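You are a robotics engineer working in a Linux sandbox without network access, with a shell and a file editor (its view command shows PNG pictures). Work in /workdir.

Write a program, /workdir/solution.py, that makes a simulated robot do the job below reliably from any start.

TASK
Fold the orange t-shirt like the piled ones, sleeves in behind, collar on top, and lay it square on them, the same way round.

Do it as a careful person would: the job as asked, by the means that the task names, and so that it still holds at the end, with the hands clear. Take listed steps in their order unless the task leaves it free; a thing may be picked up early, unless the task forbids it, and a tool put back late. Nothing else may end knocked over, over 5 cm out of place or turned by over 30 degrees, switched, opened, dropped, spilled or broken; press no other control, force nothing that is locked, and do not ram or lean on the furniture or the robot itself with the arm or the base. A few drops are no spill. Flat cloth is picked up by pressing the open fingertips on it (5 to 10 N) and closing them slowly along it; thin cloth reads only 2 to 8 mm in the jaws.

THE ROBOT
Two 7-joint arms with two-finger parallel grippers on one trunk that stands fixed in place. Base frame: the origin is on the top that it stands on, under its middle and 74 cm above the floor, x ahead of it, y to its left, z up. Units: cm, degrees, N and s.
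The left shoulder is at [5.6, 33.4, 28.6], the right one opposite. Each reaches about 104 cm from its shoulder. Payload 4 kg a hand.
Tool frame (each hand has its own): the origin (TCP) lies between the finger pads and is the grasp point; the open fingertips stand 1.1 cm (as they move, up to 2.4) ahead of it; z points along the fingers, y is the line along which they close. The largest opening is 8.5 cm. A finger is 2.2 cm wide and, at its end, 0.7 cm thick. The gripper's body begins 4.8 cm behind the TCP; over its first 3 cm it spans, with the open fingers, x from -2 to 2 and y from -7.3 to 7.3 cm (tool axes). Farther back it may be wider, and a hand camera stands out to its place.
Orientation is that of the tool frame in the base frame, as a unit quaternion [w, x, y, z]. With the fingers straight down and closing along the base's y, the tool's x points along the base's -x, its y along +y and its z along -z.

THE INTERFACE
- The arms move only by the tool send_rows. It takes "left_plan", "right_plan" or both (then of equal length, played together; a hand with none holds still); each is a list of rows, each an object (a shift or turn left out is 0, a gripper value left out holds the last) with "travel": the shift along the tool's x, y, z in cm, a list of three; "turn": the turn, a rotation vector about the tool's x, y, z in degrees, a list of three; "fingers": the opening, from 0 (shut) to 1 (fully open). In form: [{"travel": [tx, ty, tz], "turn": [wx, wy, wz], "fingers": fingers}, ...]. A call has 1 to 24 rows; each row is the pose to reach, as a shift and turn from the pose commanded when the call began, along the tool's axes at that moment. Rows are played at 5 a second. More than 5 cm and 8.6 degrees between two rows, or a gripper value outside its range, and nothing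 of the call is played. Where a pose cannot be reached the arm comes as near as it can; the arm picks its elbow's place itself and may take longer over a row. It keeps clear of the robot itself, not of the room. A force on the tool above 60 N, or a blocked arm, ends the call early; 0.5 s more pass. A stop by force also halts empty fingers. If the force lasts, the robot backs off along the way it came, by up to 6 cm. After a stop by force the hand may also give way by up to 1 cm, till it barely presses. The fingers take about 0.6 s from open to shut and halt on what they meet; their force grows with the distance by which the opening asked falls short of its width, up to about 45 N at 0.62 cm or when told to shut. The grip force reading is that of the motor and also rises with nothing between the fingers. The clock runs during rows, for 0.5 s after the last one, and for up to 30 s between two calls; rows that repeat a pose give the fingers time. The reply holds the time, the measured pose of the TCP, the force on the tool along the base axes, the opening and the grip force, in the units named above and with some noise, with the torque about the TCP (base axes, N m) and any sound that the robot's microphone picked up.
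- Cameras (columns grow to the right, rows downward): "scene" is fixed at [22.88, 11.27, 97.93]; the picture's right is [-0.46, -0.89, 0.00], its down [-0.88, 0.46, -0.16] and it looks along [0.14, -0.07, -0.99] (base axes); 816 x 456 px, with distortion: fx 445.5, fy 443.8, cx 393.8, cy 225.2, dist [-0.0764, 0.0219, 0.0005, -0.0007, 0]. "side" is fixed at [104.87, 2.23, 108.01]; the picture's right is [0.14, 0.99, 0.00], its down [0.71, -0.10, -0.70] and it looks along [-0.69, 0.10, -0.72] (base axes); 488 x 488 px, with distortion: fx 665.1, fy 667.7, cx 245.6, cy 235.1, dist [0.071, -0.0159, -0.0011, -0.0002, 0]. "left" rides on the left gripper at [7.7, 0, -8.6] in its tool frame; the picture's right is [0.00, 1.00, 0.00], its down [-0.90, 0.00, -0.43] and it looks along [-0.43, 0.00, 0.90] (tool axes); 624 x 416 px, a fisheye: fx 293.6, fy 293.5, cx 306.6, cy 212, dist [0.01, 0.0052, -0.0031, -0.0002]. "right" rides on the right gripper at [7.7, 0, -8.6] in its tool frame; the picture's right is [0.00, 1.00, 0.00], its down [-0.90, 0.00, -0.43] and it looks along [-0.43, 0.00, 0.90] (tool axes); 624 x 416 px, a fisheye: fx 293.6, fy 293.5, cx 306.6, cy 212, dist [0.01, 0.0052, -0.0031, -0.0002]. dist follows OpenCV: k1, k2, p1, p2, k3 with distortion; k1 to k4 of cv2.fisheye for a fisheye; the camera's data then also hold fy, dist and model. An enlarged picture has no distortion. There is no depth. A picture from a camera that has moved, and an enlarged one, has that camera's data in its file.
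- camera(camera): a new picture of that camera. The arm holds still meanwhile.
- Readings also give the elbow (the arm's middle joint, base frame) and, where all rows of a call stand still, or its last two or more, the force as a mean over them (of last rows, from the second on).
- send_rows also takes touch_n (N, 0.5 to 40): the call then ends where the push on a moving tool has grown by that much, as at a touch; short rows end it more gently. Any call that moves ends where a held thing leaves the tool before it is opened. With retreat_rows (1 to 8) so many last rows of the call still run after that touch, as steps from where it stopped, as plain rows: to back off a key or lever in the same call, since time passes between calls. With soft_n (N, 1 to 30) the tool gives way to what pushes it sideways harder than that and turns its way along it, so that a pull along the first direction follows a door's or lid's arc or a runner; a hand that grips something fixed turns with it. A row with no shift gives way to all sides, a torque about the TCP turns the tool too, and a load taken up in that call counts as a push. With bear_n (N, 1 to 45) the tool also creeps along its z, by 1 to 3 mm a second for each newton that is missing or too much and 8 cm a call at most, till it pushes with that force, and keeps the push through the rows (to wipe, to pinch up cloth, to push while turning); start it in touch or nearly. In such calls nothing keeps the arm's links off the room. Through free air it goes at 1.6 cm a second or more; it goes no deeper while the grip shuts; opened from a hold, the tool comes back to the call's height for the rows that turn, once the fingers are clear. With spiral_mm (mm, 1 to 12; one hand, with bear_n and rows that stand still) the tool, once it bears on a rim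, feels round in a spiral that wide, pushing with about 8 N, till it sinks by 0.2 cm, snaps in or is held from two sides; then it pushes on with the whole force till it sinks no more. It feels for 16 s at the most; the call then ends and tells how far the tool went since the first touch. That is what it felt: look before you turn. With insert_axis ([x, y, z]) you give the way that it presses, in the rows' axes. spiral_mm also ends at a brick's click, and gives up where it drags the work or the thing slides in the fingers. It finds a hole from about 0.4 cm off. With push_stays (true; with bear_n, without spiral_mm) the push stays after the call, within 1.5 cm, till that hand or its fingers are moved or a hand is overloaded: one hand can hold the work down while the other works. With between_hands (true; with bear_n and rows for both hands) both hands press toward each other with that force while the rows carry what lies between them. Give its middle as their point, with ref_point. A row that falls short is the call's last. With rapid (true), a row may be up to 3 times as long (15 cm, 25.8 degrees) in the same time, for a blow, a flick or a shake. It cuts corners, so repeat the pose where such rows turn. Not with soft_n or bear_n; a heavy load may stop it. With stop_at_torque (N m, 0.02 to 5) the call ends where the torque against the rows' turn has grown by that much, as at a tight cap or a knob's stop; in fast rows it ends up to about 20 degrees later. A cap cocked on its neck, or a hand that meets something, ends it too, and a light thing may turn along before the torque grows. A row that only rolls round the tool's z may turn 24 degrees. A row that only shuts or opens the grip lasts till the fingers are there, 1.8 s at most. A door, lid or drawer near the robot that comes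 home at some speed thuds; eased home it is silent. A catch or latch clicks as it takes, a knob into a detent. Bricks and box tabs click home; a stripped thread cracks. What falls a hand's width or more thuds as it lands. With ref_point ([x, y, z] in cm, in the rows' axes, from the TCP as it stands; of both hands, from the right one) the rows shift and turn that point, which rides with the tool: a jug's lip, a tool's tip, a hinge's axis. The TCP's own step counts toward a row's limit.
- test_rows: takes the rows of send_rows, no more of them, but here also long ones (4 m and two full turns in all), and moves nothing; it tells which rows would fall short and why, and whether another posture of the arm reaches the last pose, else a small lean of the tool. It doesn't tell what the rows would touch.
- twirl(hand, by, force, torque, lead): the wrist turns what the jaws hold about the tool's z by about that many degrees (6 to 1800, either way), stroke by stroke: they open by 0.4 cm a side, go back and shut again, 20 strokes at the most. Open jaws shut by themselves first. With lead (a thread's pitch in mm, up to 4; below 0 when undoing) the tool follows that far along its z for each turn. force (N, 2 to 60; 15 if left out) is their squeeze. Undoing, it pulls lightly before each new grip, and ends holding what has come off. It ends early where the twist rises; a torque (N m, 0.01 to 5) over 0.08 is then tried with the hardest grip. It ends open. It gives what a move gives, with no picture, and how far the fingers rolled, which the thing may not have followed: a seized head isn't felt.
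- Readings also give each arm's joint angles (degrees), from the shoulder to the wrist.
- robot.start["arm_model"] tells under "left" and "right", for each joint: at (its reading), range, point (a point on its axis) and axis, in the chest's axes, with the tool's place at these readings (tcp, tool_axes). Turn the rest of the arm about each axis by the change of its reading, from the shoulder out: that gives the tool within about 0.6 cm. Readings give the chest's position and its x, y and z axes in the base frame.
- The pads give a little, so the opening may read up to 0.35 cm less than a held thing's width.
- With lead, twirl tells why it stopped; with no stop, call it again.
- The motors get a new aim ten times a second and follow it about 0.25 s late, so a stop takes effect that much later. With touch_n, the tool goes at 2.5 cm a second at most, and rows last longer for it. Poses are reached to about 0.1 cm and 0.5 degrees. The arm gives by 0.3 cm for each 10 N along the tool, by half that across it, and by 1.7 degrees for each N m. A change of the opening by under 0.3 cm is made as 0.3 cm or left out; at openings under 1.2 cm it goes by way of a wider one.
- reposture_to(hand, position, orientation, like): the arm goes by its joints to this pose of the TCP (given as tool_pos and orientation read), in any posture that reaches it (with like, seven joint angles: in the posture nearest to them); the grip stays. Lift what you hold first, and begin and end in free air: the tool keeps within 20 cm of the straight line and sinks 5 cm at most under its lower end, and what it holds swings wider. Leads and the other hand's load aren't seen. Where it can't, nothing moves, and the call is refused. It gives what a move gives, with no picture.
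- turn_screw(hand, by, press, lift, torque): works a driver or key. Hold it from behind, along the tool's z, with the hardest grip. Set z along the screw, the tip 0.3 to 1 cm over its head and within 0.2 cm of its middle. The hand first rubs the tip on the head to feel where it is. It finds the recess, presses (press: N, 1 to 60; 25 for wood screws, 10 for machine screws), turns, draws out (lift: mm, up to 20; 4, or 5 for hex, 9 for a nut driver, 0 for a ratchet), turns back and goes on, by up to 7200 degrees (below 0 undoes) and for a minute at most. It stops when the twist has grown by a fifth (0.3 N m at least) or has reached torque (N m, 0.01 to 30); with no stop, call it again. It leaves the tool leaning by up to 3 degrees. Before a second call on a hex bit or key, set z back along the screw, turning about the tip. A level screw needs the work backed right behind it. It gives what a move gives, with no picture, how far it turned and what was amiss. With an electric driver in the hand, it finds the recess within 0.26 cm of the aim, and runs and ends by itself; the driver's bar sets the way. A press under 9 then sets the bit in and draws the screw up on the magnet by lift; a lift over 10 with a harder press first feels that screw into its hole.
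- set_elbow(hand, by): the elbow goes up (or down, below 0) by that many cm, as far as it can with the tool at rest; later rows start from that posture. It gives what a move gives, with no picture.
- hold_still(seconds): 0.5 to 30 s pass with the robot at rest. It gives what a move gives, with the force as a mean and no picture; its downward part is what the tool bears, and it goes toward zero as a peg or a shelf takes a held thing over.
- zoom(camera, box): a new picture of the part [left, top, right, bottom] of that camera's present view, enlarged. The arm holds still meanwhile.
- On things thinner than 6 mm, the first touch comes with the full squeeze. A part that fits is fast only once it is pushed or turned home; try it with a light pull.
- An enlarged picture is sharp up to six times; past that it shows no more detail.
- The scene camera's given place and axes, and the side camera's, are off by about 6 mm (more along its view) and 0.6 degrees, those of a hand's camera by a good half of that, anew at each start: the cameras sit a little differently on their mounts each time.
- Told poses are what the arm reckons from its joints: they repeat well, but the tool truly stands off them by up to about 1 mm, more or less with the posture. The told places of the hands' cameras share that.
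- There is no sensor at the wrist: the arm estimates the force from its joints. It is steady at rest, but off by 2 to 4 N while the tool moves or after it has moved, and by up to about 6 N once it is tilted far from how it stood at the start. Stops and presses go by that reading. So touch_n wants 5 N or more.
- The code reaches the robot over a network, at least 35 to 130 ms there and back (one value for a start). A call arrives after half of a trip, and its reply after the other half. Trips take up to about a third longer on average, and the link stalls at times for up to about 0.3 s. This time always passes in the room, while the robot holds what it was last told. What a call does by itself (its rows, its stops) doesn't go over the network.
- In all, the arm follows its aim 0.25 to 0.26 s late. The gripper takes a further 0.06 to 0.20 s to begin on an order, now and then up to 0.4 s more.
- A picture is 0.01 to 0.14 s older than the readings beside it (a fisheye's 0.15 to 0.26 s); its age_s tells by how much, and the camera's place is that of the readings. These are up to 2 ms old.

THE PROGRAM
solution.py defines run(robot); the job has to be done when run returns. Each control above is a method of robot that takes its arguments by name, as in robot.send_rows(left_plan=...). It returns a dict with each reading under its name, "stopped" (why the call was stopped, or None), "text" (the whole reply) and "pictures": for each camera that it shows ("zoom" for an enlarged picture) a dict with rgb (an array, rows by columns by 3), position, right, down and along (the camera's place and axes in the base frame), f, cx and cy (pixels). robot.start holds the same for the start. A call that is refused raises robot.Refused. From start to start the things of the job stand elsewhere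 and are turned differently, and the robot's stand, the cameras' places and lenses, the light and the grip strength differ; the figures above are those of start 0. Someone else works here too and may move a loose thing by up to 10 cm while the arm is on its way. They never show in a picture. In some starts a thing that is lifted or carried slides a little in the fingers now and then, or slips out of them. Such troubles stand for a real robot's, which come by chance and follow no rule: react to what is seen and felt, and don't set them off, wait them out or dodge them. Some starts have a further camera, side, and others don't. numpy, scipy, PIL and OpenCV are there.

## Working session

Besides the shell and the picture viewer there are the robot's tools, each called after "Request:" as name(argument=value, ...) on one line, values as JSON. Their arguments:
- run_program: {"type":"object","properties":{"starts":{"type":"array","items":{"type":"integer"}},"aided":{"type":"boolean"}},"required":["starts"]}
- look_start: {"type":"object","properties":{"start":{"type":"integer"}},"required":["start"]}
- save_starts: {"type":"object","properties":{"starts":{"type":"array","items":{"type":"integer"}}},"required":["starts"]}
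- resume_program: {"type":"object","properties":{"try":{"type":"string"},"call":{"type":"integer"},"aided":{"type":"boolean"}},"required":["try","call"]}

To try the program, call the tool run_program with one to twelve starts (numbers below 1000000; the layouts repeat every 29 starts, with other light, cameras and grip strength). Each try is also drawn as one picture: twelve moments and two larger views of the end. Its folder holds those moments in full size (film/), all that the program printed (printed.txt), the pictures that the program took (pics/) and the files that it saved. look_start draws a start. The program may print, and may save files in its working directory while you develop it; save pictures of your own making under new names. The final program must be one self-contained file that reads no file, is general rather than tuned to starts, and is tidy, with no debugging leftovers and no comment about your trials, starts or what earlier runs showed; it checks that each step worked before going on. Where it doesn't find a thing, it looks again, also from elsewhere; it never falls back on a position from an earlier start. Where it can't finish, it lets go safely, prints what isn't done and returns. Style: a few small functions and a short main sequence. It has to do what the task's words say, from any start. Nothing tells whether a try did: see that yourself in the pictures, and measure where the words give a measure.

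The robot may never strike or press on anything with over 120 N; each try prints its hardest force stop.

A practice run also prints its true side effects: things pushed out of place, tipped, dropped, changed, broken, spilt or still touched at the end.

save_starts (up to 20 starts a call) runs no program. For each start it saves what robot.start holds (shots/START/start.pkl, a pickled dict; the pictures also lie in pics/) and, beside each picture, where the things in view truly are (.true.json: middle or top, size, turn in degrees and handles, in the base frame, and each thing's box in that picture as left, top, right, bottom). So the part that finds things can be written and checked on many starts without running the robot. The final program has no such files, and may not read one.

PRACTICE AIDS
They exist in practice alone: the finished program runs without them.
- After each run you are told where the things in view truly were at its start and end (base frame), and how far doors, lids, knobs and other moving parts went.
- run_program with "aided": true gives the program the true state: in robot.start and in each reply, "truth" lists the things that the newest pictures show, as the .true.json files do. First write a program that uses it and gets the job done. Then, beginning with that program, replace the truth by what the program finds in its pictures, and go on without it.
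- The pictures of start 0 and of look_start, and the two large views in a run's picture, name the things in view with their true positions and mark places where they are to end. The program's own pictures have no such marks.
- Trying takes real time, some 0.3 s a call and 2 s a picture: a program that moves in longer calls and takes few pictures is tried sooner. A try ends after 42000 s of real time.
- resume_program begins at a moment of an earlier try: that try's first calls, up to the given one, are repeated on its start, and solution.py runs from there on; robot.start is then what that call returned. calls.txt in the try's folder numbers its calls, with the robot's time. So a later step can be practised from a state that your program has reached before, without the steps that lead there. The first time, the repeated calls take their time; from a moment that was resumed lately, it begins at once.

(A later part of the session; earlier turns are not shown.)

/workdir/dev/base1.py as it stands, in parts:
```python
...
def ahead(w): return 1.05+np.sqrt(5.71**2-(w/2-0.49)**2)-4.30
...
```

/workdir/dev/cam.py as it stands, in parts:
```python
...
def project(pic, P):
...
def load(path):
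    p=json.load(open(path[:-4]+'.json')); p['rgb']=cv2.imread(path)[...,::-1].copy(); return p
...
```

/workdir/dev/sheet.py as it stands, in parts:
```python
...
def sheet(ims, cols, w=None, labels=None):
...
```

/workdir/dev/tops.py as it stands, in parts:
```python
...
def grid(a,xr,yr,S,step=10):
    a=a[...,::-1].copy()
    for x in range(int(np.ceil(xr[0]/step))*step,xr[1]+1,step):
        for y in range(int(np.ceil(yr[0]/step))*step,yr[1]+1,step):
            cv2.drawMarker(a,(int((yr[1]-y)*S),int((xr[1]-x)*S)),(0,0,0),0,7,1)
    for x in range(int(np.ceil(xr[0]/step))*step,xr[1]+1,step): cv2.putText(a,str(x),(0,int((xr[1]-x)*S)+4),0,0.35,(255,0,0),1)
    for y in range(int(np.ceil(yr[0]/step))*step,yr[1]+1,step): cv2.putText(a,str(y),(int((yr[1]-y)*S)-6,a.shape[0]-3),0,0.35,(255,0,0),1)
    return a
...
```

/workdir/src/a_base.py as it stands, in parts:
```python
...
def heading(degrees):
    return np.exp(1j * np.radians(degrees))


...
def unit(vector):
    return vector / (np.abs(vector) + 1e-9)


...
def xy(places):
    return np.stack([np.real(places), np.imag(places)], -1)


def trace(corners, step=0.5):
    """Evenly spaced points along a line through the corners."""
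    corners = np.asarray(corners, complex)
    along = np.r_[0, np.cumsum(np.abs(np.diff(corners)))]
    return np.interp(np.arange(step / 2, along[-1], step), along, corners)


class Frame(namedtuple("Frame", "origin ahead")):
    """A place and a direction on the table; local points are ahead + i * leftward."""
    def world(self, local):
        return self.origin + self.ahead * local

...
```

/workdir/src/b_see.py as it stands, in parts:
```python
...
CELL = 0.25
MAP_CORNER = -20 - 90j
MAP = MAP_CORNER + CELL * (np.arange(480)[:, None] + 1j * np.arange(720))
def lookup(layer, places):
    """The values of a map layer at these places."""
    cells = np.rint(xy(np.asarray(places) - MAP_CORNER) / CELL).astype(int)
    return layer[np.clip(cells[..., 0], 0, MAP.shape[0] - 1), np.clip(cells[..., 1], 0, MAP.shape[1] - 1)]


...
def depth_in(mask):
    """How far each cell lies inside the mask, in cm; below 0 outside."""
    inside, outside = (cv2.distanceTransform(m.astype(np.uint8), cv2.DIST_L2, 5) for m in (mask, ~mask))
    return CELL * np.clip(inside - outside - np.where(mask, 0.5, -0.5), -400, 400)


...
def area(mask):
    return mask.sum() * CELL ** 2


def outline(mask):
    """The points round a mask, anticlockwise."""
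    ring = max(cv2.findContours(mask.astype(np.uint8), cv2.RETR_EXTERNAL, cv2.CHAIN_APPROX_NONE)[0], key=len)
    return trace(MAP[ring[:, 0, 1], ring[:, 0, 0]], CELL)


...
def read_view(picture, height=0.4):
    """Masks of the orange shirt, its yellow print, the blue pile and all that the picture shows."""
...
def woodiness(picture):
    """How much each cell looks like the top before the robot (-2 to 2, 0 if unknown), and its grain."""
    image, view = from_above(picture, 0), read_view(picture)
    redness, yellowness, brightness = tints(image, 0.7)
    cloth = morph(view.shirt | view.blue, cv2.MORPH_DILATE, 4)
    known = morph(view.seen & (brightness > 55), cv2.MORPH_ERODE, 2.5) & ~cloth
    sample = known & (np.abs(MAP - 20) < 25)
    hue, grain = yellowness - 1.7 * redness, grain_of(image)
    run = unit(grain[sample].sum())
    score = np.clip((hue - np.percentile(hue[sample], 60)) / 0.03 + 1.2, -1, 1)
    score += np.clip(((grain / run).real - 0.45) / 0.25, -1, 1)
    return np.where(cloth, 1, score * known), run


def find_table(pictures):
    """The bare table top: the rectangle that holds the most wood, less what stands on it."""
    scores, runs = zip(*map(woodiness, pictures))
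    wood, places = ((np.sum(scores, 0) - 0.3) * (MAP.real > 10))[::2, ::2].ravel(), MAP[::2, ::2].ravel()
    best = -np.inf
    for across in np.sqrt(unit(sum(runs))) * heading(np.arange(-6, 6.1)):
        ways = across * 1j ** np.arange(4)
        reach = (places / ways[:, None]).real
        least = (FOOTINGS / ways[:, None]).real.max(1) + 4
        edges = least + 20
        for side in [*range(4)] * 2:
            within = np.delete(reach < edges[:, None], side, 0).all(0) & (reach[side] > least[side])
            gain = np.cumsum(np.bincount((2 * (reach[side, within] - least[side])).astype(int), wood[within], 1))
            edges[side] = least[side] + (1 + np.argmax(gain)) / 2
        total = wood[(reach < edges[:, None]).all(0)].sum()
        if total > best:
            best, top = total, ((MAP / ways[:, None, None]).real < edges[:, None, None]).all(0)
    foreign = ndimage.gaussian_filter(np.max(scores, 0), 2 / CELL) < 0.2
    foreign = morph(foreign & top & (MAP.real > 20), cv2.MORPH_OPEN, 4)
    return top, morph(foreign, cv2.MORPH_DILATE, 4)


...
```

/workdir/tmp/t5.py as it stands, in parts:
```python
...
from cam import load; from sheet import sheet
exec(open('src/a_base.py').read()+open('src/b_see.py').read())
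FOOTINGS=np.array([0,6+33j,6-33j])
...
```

View /workdir/tmp/a.png

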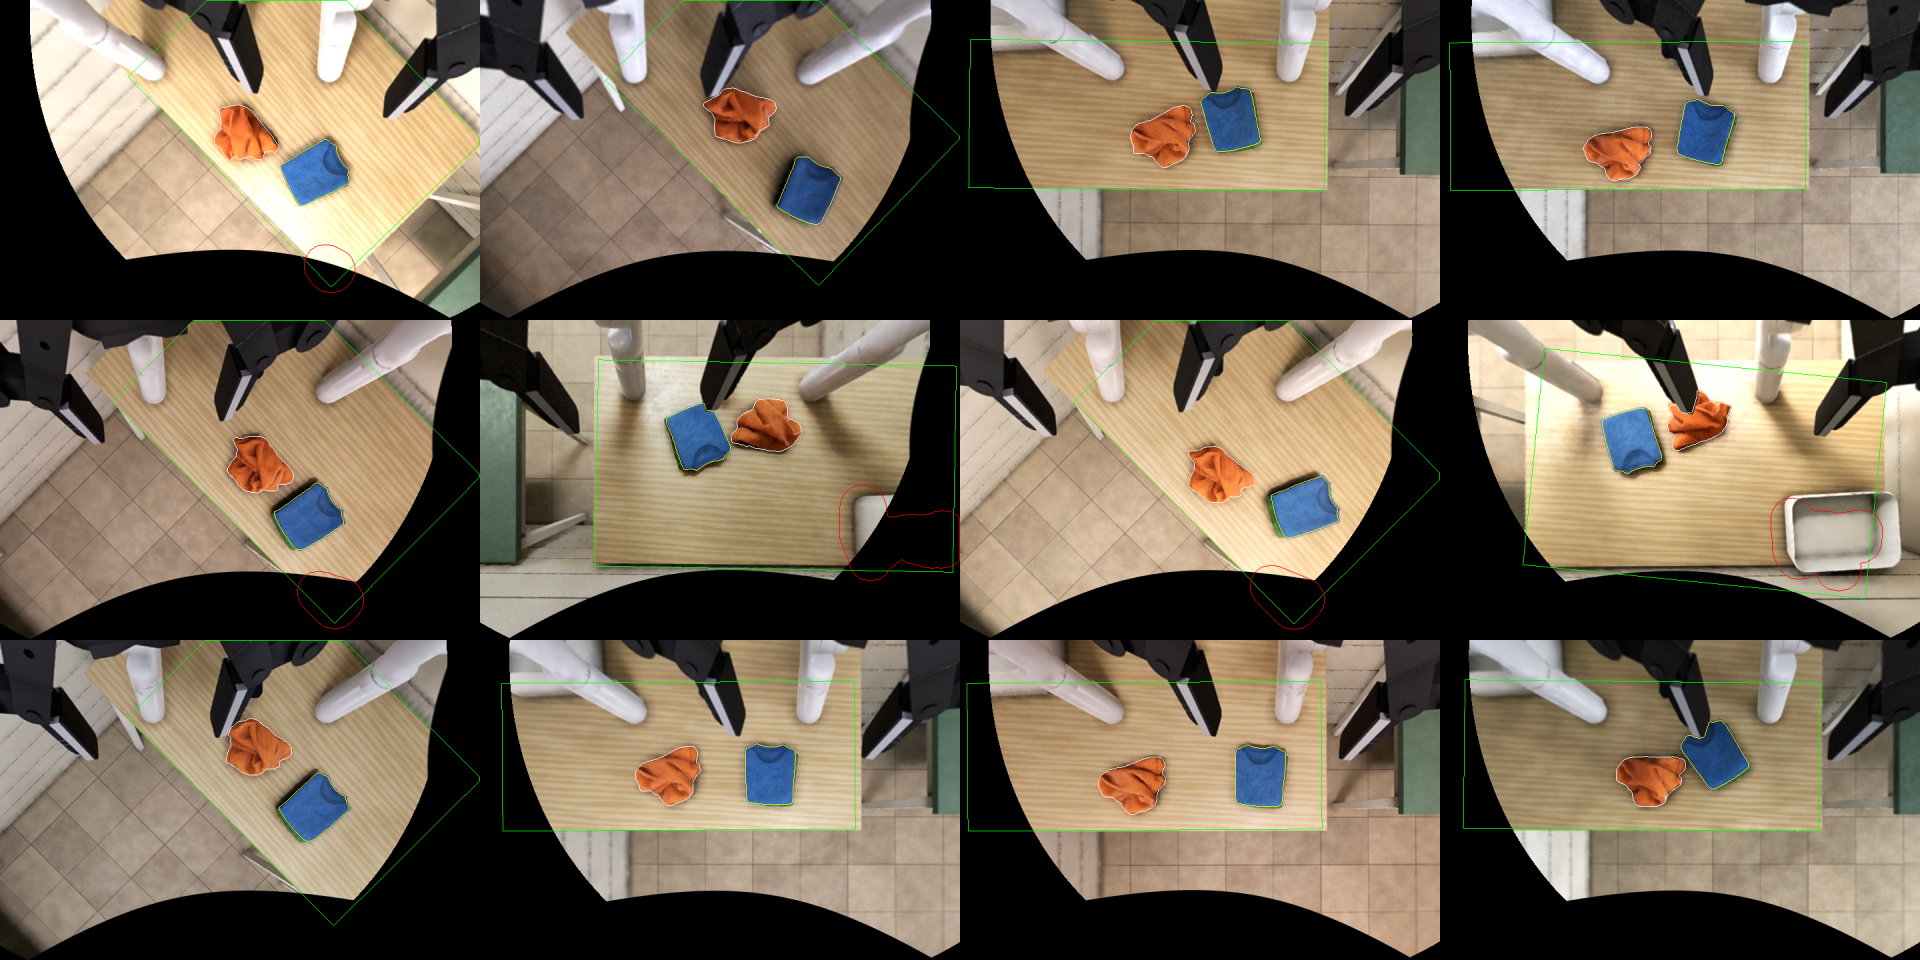

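```bash
cd /workdir; python3 - <<'E'
s=open('src/b_see.py').read()
s=s.replace("run = unit(grain[sample].sum())","run = unit((grain * np.abs(grain) ** 6)[sample].sum())").replace("heading(np.arange(-6, 6.1))","heading(np.arange(-2, 2.1))")
s+='''

# The flat shirt from the middle between its neck points: toward the collar + i * across.
NECK, SHOULDER, CUFF, ARMPIT, HEM = 5.35j, -4.2 + 14j, -12.7 + 24.3j, -17.4 + 15.3j, -41.5 + 15.3j
NECKLINE = [np.conj(NECK), -1.4 - 2.6j, -1.7, -1.4 + 2.6j, NECK]
UPPER_EDGE = [[-2 - 9.5j, *NECKLINE, SHOULDER, CUFF, -18.6 + 20.3j, ARMPIT]]
YOKE = [[-2.7 - 11j, *NECKLINE, -2.7 + 11j]]
SKIRT = [[HEM + 17, HEM, np.conj(HEM), np.conj(HEM) + 17]]


def mirrored(edges):
    return [np.conj(edge[::-1]) for edge in edges]


def frames_round(frame, shift, turn, shifts=5, turns=5):
    steps = np.linspace(-shift, shift, shifts)
    x, y, angle = (grid.reshape(-1, 1) for grid in np.meshgrid(steps, steps, np.linspace(-turn, turn, turns)))
    return Frame(frame.origin + x + 1j * y, frame.ahead * heading(angle))


def match(mask, edges, near=None):
    """The frame in which these anticlockwise edges lie best on the mask's outline, and their misfit in cm."""
    lines = [trace(edge, 1.0) for edge in edges]
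    inward = np.concatenate([1j * unit(np.gradient(line)) for line in lines])
    points, depth = np.concatenate(lines), depth_in(mask)
    pivot = points.mean()
    probes, wanted = np.r_[points + 0.6 * inward, points - 0.6 * inward] - pivot, np.repeat([0.6, -0.6], len(points))

    def best(frames, every=1):
        misses = np.minimum(np.abs(lookup(depth, frames.world(probes[::every])) - wanted[::every]), 2.5)
        errors = np.sqrt((misses ** 2).mean(1))
        return [(errors[k], Frame(frames.origin[k, 0], frames.ahead[k, 0])) for k in np.argsort(errors)[:12]]

    if near:
        seeds = best(frames_round(Frame(near.world(pivot), near.ahead), 6, 16, 13, 9))[:1]
    else:
        spots = MAP[::5, ::5][depth[::5, ::5] > -3]
        origins, angles = (grid.reshape(-1, 1) for grid in np.meshgrid(spots, np.arange(0, 360, 8)))
        seeds = best(Frame(origins, heading(angles)), 3)
    for shift, turn in ((1, 4), (0.3, 1.2)):
        seeds = [best(frames_round(frame, shift, turn))[0] for _, frame in seeds]
    error, frame = min(seeds, key=lambda seed: seed[0])
    return Frame(frame.world(-pivot), frame.ahead), error


def corner_at(mask, tip):
    """The direction in which the mask points at a place on its outline."""
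    return unit(tip - MAP[mask & (np.abs(MAP - tip) < 5)].mean())
'''
open('src/b_see.py','w').write(s)
E
cat > tmp/t6.py <<'E'
import sys,glob,json,time; sys.path.insert(0,'dev')
import cam; from sheet import sheet
exec(open('src/a_base.py').read()+open('src/b_see.py').read())
def from_above(p,h):
    px=cam.project(p,np.dstack([MAP.real,MAP.imag,np.full(MAP.shape,h)])).astype(np.float32); return cv2.remap(p['rgb'],px[...,0],px[...,1],cv2.INTER_LINEAR)
def draw(im,fr,edges,c):
    for e in edges: cv2.polylines(im,[np.rint(xy(fr.world(np.array(e))-MAP_CORNER)[:,::-1]/CELL).astype(np.int32)],False,c,1)
ims=[];lab=[]
for f in '9/pics/035 9/pics/059 38/pics/034 38/pics/058 38/pics/016 9/pics/018 9/pics/005 125/pics/055'.split():
    p=cam.load('runs/008_start'+f+'_scene.png'); v=read_view(p); im=from_above(p,.4)[...,::-1].copy(); t=time.time()
    r=[match(v.shirt,e) for e in (UPPER_EDGE,mirrored(UPPER_EDGE),SKIRT,YOKE)]
    for (fr,er),e,c in zip(r,(UPPER_EDGE,mirrored(UPPER_EDGE),SKIRT),((0,255,0),(255,0,0),(255,255,255))): draw(im,fr,e,c)
    ims.append(im[100:360,290:550]); lab.append(' '.join('%.2f'%e for _,e in r)+' p%d a%d'%(area(v.printed),area(v.shirt)))
print(time.time()-t)
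cv2.imwrite('tmp/a.png',sheet(ims,4,400,lab))
E
python3 tmp/t6.py
```

```text
0.12404751777648926
```

View /workdir/tmp/a.png

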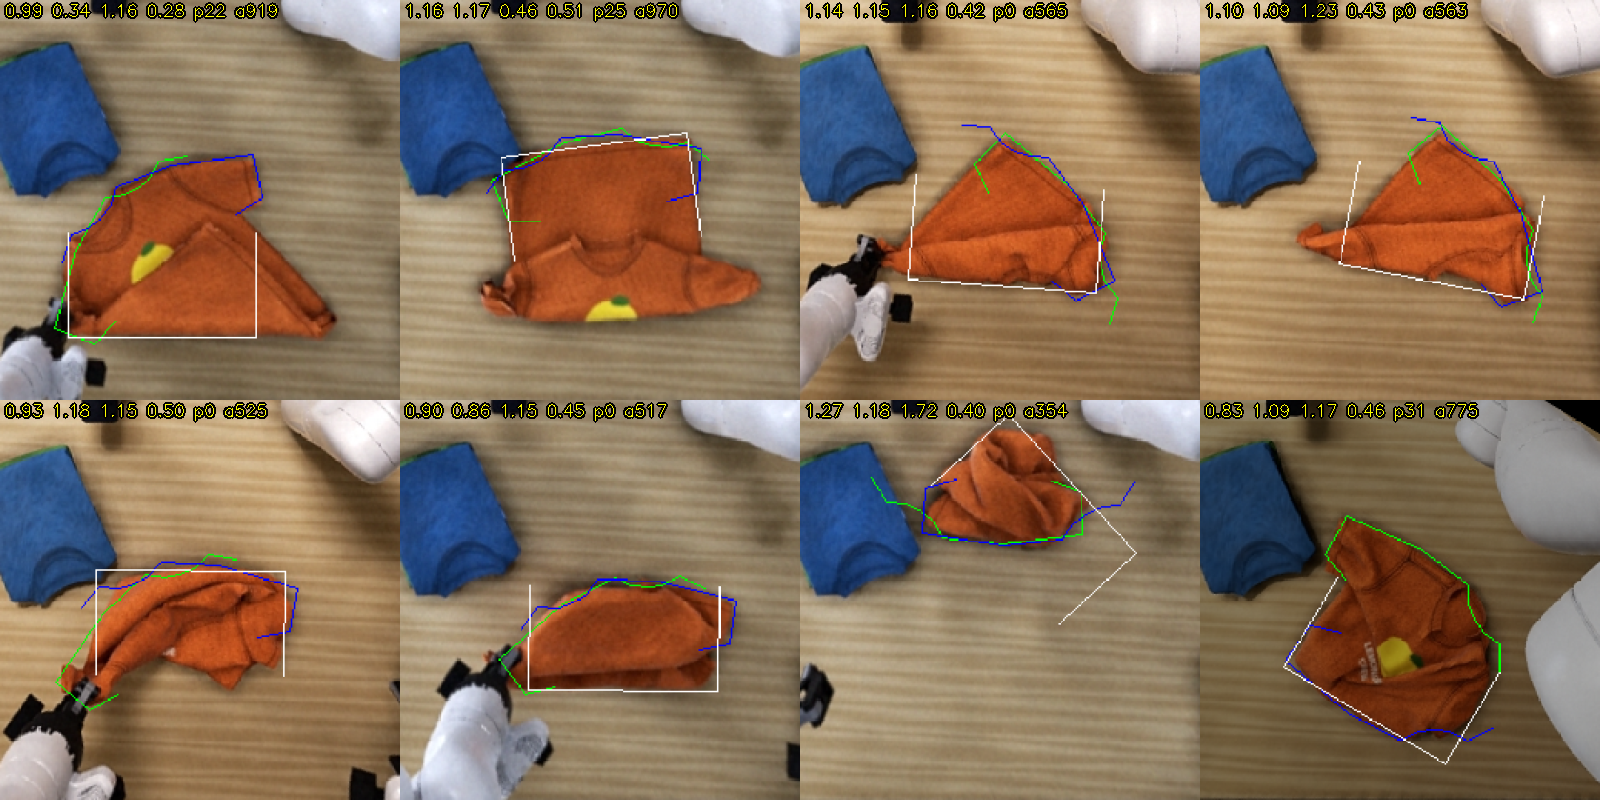

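```bash
cd /workdir; ls; ls src dev tmp runs; cat src/a_base.py; cat src/b_see.py
```

```text
dev
pics
runs
shots
solution.py
src
start0
tmp
dev:
base0.py
base1.py
cam.py
e1.py
e2.py
e3.py
e4.py
ids.py
kin.py
mock0.py
sheet.py
tops.py

runs:
003_start9
004_start9
005_start0
005_start1
005_start12
005_start17
005_start2
005_start21
005_start26
005_start3
005_start4
005_start5
005_start6
005_start7
006_start3
006_start4
008_start125
008_start154
008_start38
008_start67
008_start9
008_start96
009_start9
010_start38
011_start290
011_start291
011_start292
011_start294
011_start297
011_start299
011_start301
011_start302
011_start307
011_start308
011_start310
011_start312

src:
a_base.py
b_see.py
c_arm.py

tmp:
a.png
b.png
log.txt
t1.py
t2.py
t3.py
t4.py
t5.py
t6.py
"""Fold the orange t-shirt like the piled ones and lay it square on them.

Places on the table are complex numbers (x + iy, cm) and directions are unit complex numbers.
A tool pose is [x, y, z, yaw, lean x, lean y]: the fingers point down but for the lean, and
yaw is the bearing of the hand's camera.
"""
import itertools
from collections import namedtuple

import cv2
import numpy as np
from scipy import ndimage
from scipy.spatial import cKDTree
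from scipy.spatial.transform import Rotation


class Setback(Exception):
    """A step did not come out as it should."""


def heading(degrees):
    return np.exp(1j * np.radians(degrees))


def bearing(direction):
    return np.degrees(np.angle(direction))


def unit(vector):
    return vector / (np.abs(vector) + 1e-9)


def wrap(degrees):
    return (degrees + 180) % 360 - 180


def over(value):
    return np.maximum(value, 0)


def xy(places):
    return np.stack([np.real(places), np.imag(places)], -1)


def trace(corners, step=0.5):
    """Evenly spaced points along a line through the corners."""
    corners = np.asarray(corners, complex)
    along = np.r_[0, np.cumsum(np.abs(np.diff(corners)))]
    return np.interp(np.arange(step / 2, along[-1], step), along, corners)


class Frame(namedtuple("Frame", "origin ahead")):
    """A place and a direction on the table; local points are ahead + i * leftward."""

    def world(self, local):
        return self.origin + self.ahead * local

    def local(self, world):
        return (world - self.origin) / self.ahead


# ---------------------------------------------------------------- seeing

CELL = 0.25
MAP_CORNER = -20 - 90j
MAP = MAP_CORNER + CELL * (np.arange(480)[:, None] + 1j * np.arange(720))


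def lookup(layer, places):
    """The values of a map layer at these places."""
    cells = np.rint(xy(np.asarray(places) - MAP_CORNER) / CELL).astype(int)
    return layer[np.clip(cells[..., 0], 0, MAP.shape[0] - 1), np.clip(cells[..., 1], 0, MAP.shape[1] - 1)]


def disc(radius):
    size = 2 * round(radius / CELL) + 1
    return cv2.getStructuringElement(cv2.MORPH_ELLIPSE, (size, size))


def morph(mask, operation, radius):
    return cv2.morphologyEx(mask.astype(np.uint8), operation, disc(radius)) > 0


def depth_in(mask):
    """How far each cell lies inside the mask, in cm; below 0 outside."""
    inside, outside = (cv2.distanceTransform(m.astype(np.uint8), cv2.DIST_L2, 5) for m in (mask, ~mask))
    return CELL * np.clip(inside - outside - np.where(mask, 0.5, -0.5), -400, 400)


def largest(mask):
    labels, count = ndimage.label(mask)
    return labels == 1 + np.argmax(np.bincount(labels.ravel())[1:]) if count else mask


def area(mask):
    return mask.sum() * CELL ** 2


def outline(mask):
    """The points round a mask, anticlockwise."""
    ring = max(cv2.findContours(mask.astype(np.uint8), cv2.RETR_EXTERNAL, cv2.CHAIN_APPROX_NONE)[0], key=len)
    return trace(MAP[ring[:, 0, 1], ring[:, 0, 0]], CELL)


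def from_above(picture, height):
    """A hand camera's picture redrawn on the map, for things at that height; black where unseen."""
    rays = np.dstack([MAP.real, MAP.imag, np.full(MAP.shape, height)]) - picture["position"]
    right, down, along = (rays @ np.asarray(picture[axis]) for axis in ("right", "down", "along"))
    off_axis = np.hypot(right, down) + 1e-9
    angle = np.arctan2(off_axis, along)
    scale = angle * np.polyval([*picture["dist"][3::-1], 1], angle ** 2) / off_axis
    columns = np.where(angle < 1.05, right * scale * picture["f"] + picture["cx"], -9)
    rows = down * scale * picture["fy"] + picture["cy"]
    return cv2.remap(picture["rgb"], columns.astype(np.float32), rows.astype(np.float32), cv2.INTER_LINEAR)


def tints(image, blur):
    """Redness, yellowness and brightness of each cell."""
    smooth = cv2.GaussianBlur(image.astype(np.float32), (0, 0), blur / CELL)
    red, green, blue = np.log(smooth + 6).transpose(2, 0, 1)
    return red - green, green - blue, smooth.max(2)


View = namedtuple("View", "shirt printed blue seen")


def read_view(picture, height=0.4):
    """Masks of the orange shirt, its yellow print, the blue pile and all that the picture shows."""
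    image = from_above(picture, height)
    redness, yellowness, brightness = tints(image, 0.2)
    seen = morph(brightness > 28, cv2.MORPH_OPEN, 0.5)
    bare_red, bare_yellow = np.median(redness[seen]), np.median(yellowness[seen])
    orange = seen & (redness > bare_red + 0.26)
    if area(orange) > 50:
        orange &= redness > (bare_red + np.percentile(redness[orange], 30)) / 2 - 0.03
    printed = morph(seen & ~orange & (yellowness > bare_yellow + 0.45), cv2.MORPH_OPEN, 0.5)
    printed &= morph(orange, cv2.MORPH_DILATE, 3)
    shirt = morph(morph(orange | printed, cv2.MORPH_CLOSE, 0.5), cv2.MORPH_OPEN, 0.5)
    shirt = ndimage.binary_fill_holes(largest(shirt))
    blue = largest(morph(seen & (redness + yellowness < bare_red + bare_yellow - 0.65), cv2.MORPH_OPEN, 0.5))
    return View(shirt, printed & shirt, ndimage.binary_fill_holes(blue), seen)


def grain_of(image):
    """The run of the stripes at each cell, as a doubled angle; long where they are all parallel."""
    shade = np.log(image[..., 1].astype(np.float32) + 6)
    slope_x, slope_y = np.gradient(cv2.GaussianBlur(shade, (0, 0), 1) - cv2.GaussianBlur(shade, (0, 0), 4))
    return ndimage.gaussian_filter(unit((slope_x + 1j * slope_y) ** 2), 1.5 / CELL)


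def woodiness(picture):
    """How much each cell looks like the top before the robot (-2 to 2, 0 if unknown), and its grain."""
    image, view = from_above(picture, 0), read_view(picture)
    redness, yellowness, brightness = tints(image, 0.7)
    cloth = morph(view.shirt | view.blue, cv2.MORPH_DILATE, 4)
    known = morph(view.seen & (brightness > 55), cv2.MORPH_ERODE, 2.5) & ~cloth
    sample = known & (np.abs(MAP - 20) < 25)
    hue, grain = yellowness - 1.7 * redness, grain_of(image)
    run = unit((grain * np.abs(grain) ** 6)[sample].sum())
    score = np.clip((hue - np.percentile(hue[sample], 60)) / 0.03 + 1.2, -1, 1)
    score += np.clip(((grain / run).real - 0.45) / 0.25, -1, 1)
    return np.where(cloth, 1, score * known), run


def find_table(pictures):
    """The bare table top: the rectangle that holds the most wood, less what stands on it."""
    scores, runs = zip(*map(woodiness, pictures))
    wood, places = ((np.sum(scores, 0) - 0.3) * (MAP.real > 10))[::2, ::2].ravel(), MAP[::2, ::2].ravel()
    best = -np.inf
    for across in np.sqrt(unit(sum(runs))) * heading(np.arange(-2, 2.1)):
        ways = across * 1j ** np.arange(4)
        reach = (places / ways[:, None]).real
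        least = (FOOTINGS / ways[:, None]).real.max(1) + 4
        edges = least + 20
        for side in [*range(4)] * 2:
            within = np.delete(reach < edges[:, None], side, 0).all(0) & (reach[side] > least[side])
            gain = np.cumsum(np.bincount((2 * (reach[side, within] - least[side])).astype(int), wood[within], 1))
            edges[side] = least[side] + (1 + np.argmax(gain)) / 2
        total = wood[(reach < edges[:, None]).all(0)].sum()
        if total > best:
            best, top = total, ((MAP / ways[:, None, None]).real < edges[:, None, None]).all(0)
    foreign = ndimage.gaussian_filter(np.max(scores, 0), 2 / CELL) < 0.2
    foreign = morph(foreign & top & (MAP.real > 20), cv2.MORPH_OPEN, 4)
    return top, morph(foreign, cv2.MORPH_DILATE, 4)


Pile = namedtuple("Pile", "frame length width")
PILE_TOP = 4.2


def find_pile(picture):
    """The top shirt of the pile, its frame pointing to the collar; None if it is not in full view."""
    view = read_view(picture, PILE_TOP - 1.2)
    if area(view.blue) < 200 or (morph(view.blue, cv2.MORPH_DILATE, 1.5) & view.shirt).sum() > 150:
        return None
    middle, size, angle = cv2.minAreaRect(xy(outline(view.blue)).astype(np.float32))
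    width, length = sorted(size)
    frame = Frame(complex(*middle), heading(angle + 90 * (size[1] > size[0])))
    local = frame.local(MAP[view.blue])
    central = local.real[np.abs(local.imag) < 2]
    if central.max() + central.min() > 0:
        frame = Frame(frame.origin, -frame.ahead)
    return Pile(frame, length, width) if area(view.blue) > 0.85 * length * width else None


# The flat shirt from the middle between its neck points: toward the collar + i * across.
NECK, SHOULDER, CUFF, ARMPIT, HEM = 5.35j, -4.2 + 14j, -12.7 + 24.3j, -17.4 + 15.3j, -41.5 + 15.3j
NECKLINE = [np.conj(NECK), -1.4 - 2.6j, -1.7, -1.4 + 2.6j, NECK]
UPPER_EDGE = [[-2 - 9.5j, *NECKLINE, SHOULDER, CUFF, -18.6 + 20.3j, ARMPIT]]
YOKE = [[-2.7 - 11j, *NECKLINE, -2.7 + 11j]]
SKIRT = [[HEM + 17, HEM, np.conj(HEM), np.conj(HEM) + 17]]


def mirrored(edges):
    return [np.conj(edge[::-1]) for edge in edges]


def frames_round(frame, shift, turn, shifts=5, turns=5):
    steps = np.linspace(-shift, shift, shifts)
    x, y, angle = (grid.reshape(-1, 1) for grid in np.meshgrid(steps, steps, np.linspace(-turn, turn, turns)))
    return Frame(frame.origin + x + 1j * y, frame.ahead * heading(angle))


def match(mask, edges, near=None):
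    """The frame in which these anticlockwise edges lie best on the mask's outline, and their misfit in cm."""
    lines = [trace(edge, 1.0) for edge in edges]
    inward = np.concatenate([1j * unit(np.gradient(line)) for line in lines])
    points, depth = np.concatenate(lines), depth_in(mask)
    pivot = points.mean()
    probes, wanted = np.r_[points + 0.6 * inward, points - 0.6 * inward] - pivot, np.repeat([0.6, -0.6], len(points))

    def best(frames, every=1):
        misses = np.minimum(np.abs(lookup(depth, frames.world(probes[::every])) - wanted[::every]), 2.5)
        errors = np.sqrt((misses ** 2).mean(1))
        return [(errors[k], Frame(frames.origin[k, 0], frames.ahead[k, 0])) for k in np.argsort(errors)[:12]]

    if near:
        seeds = best(frames_round(Frame(near.world(pivot), near.ahead), 6, 16, 13, 9))[:1]
    else:
        spots = MAP[::5, ::5][depth[::5, ::5] > -3]
        origins, angles = (grid.reshape(-1, 1) for grid in np.meshgrid(spots, np.arange(0, 360, 8)))
        seeds = best(Frame(origins, heading(angles)), 3)
    for shift, turn in ((1, 4), (0.3, 1.2)):
        seeds = [best(frames_round(frame, shift, turn))[0] for _, frame in seeds]
    error, frame = min(seeds, key=lambda seed: seed[0])
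    return Frame(frame.world(-pivot), frame.ahead), error


def corner_at(mask, tip):
    """The direction in which the mask points at a place on its outline."""
    return unit(tip - MAP[mask & (np.abs(MAP - tip) < 5)].mean())
```

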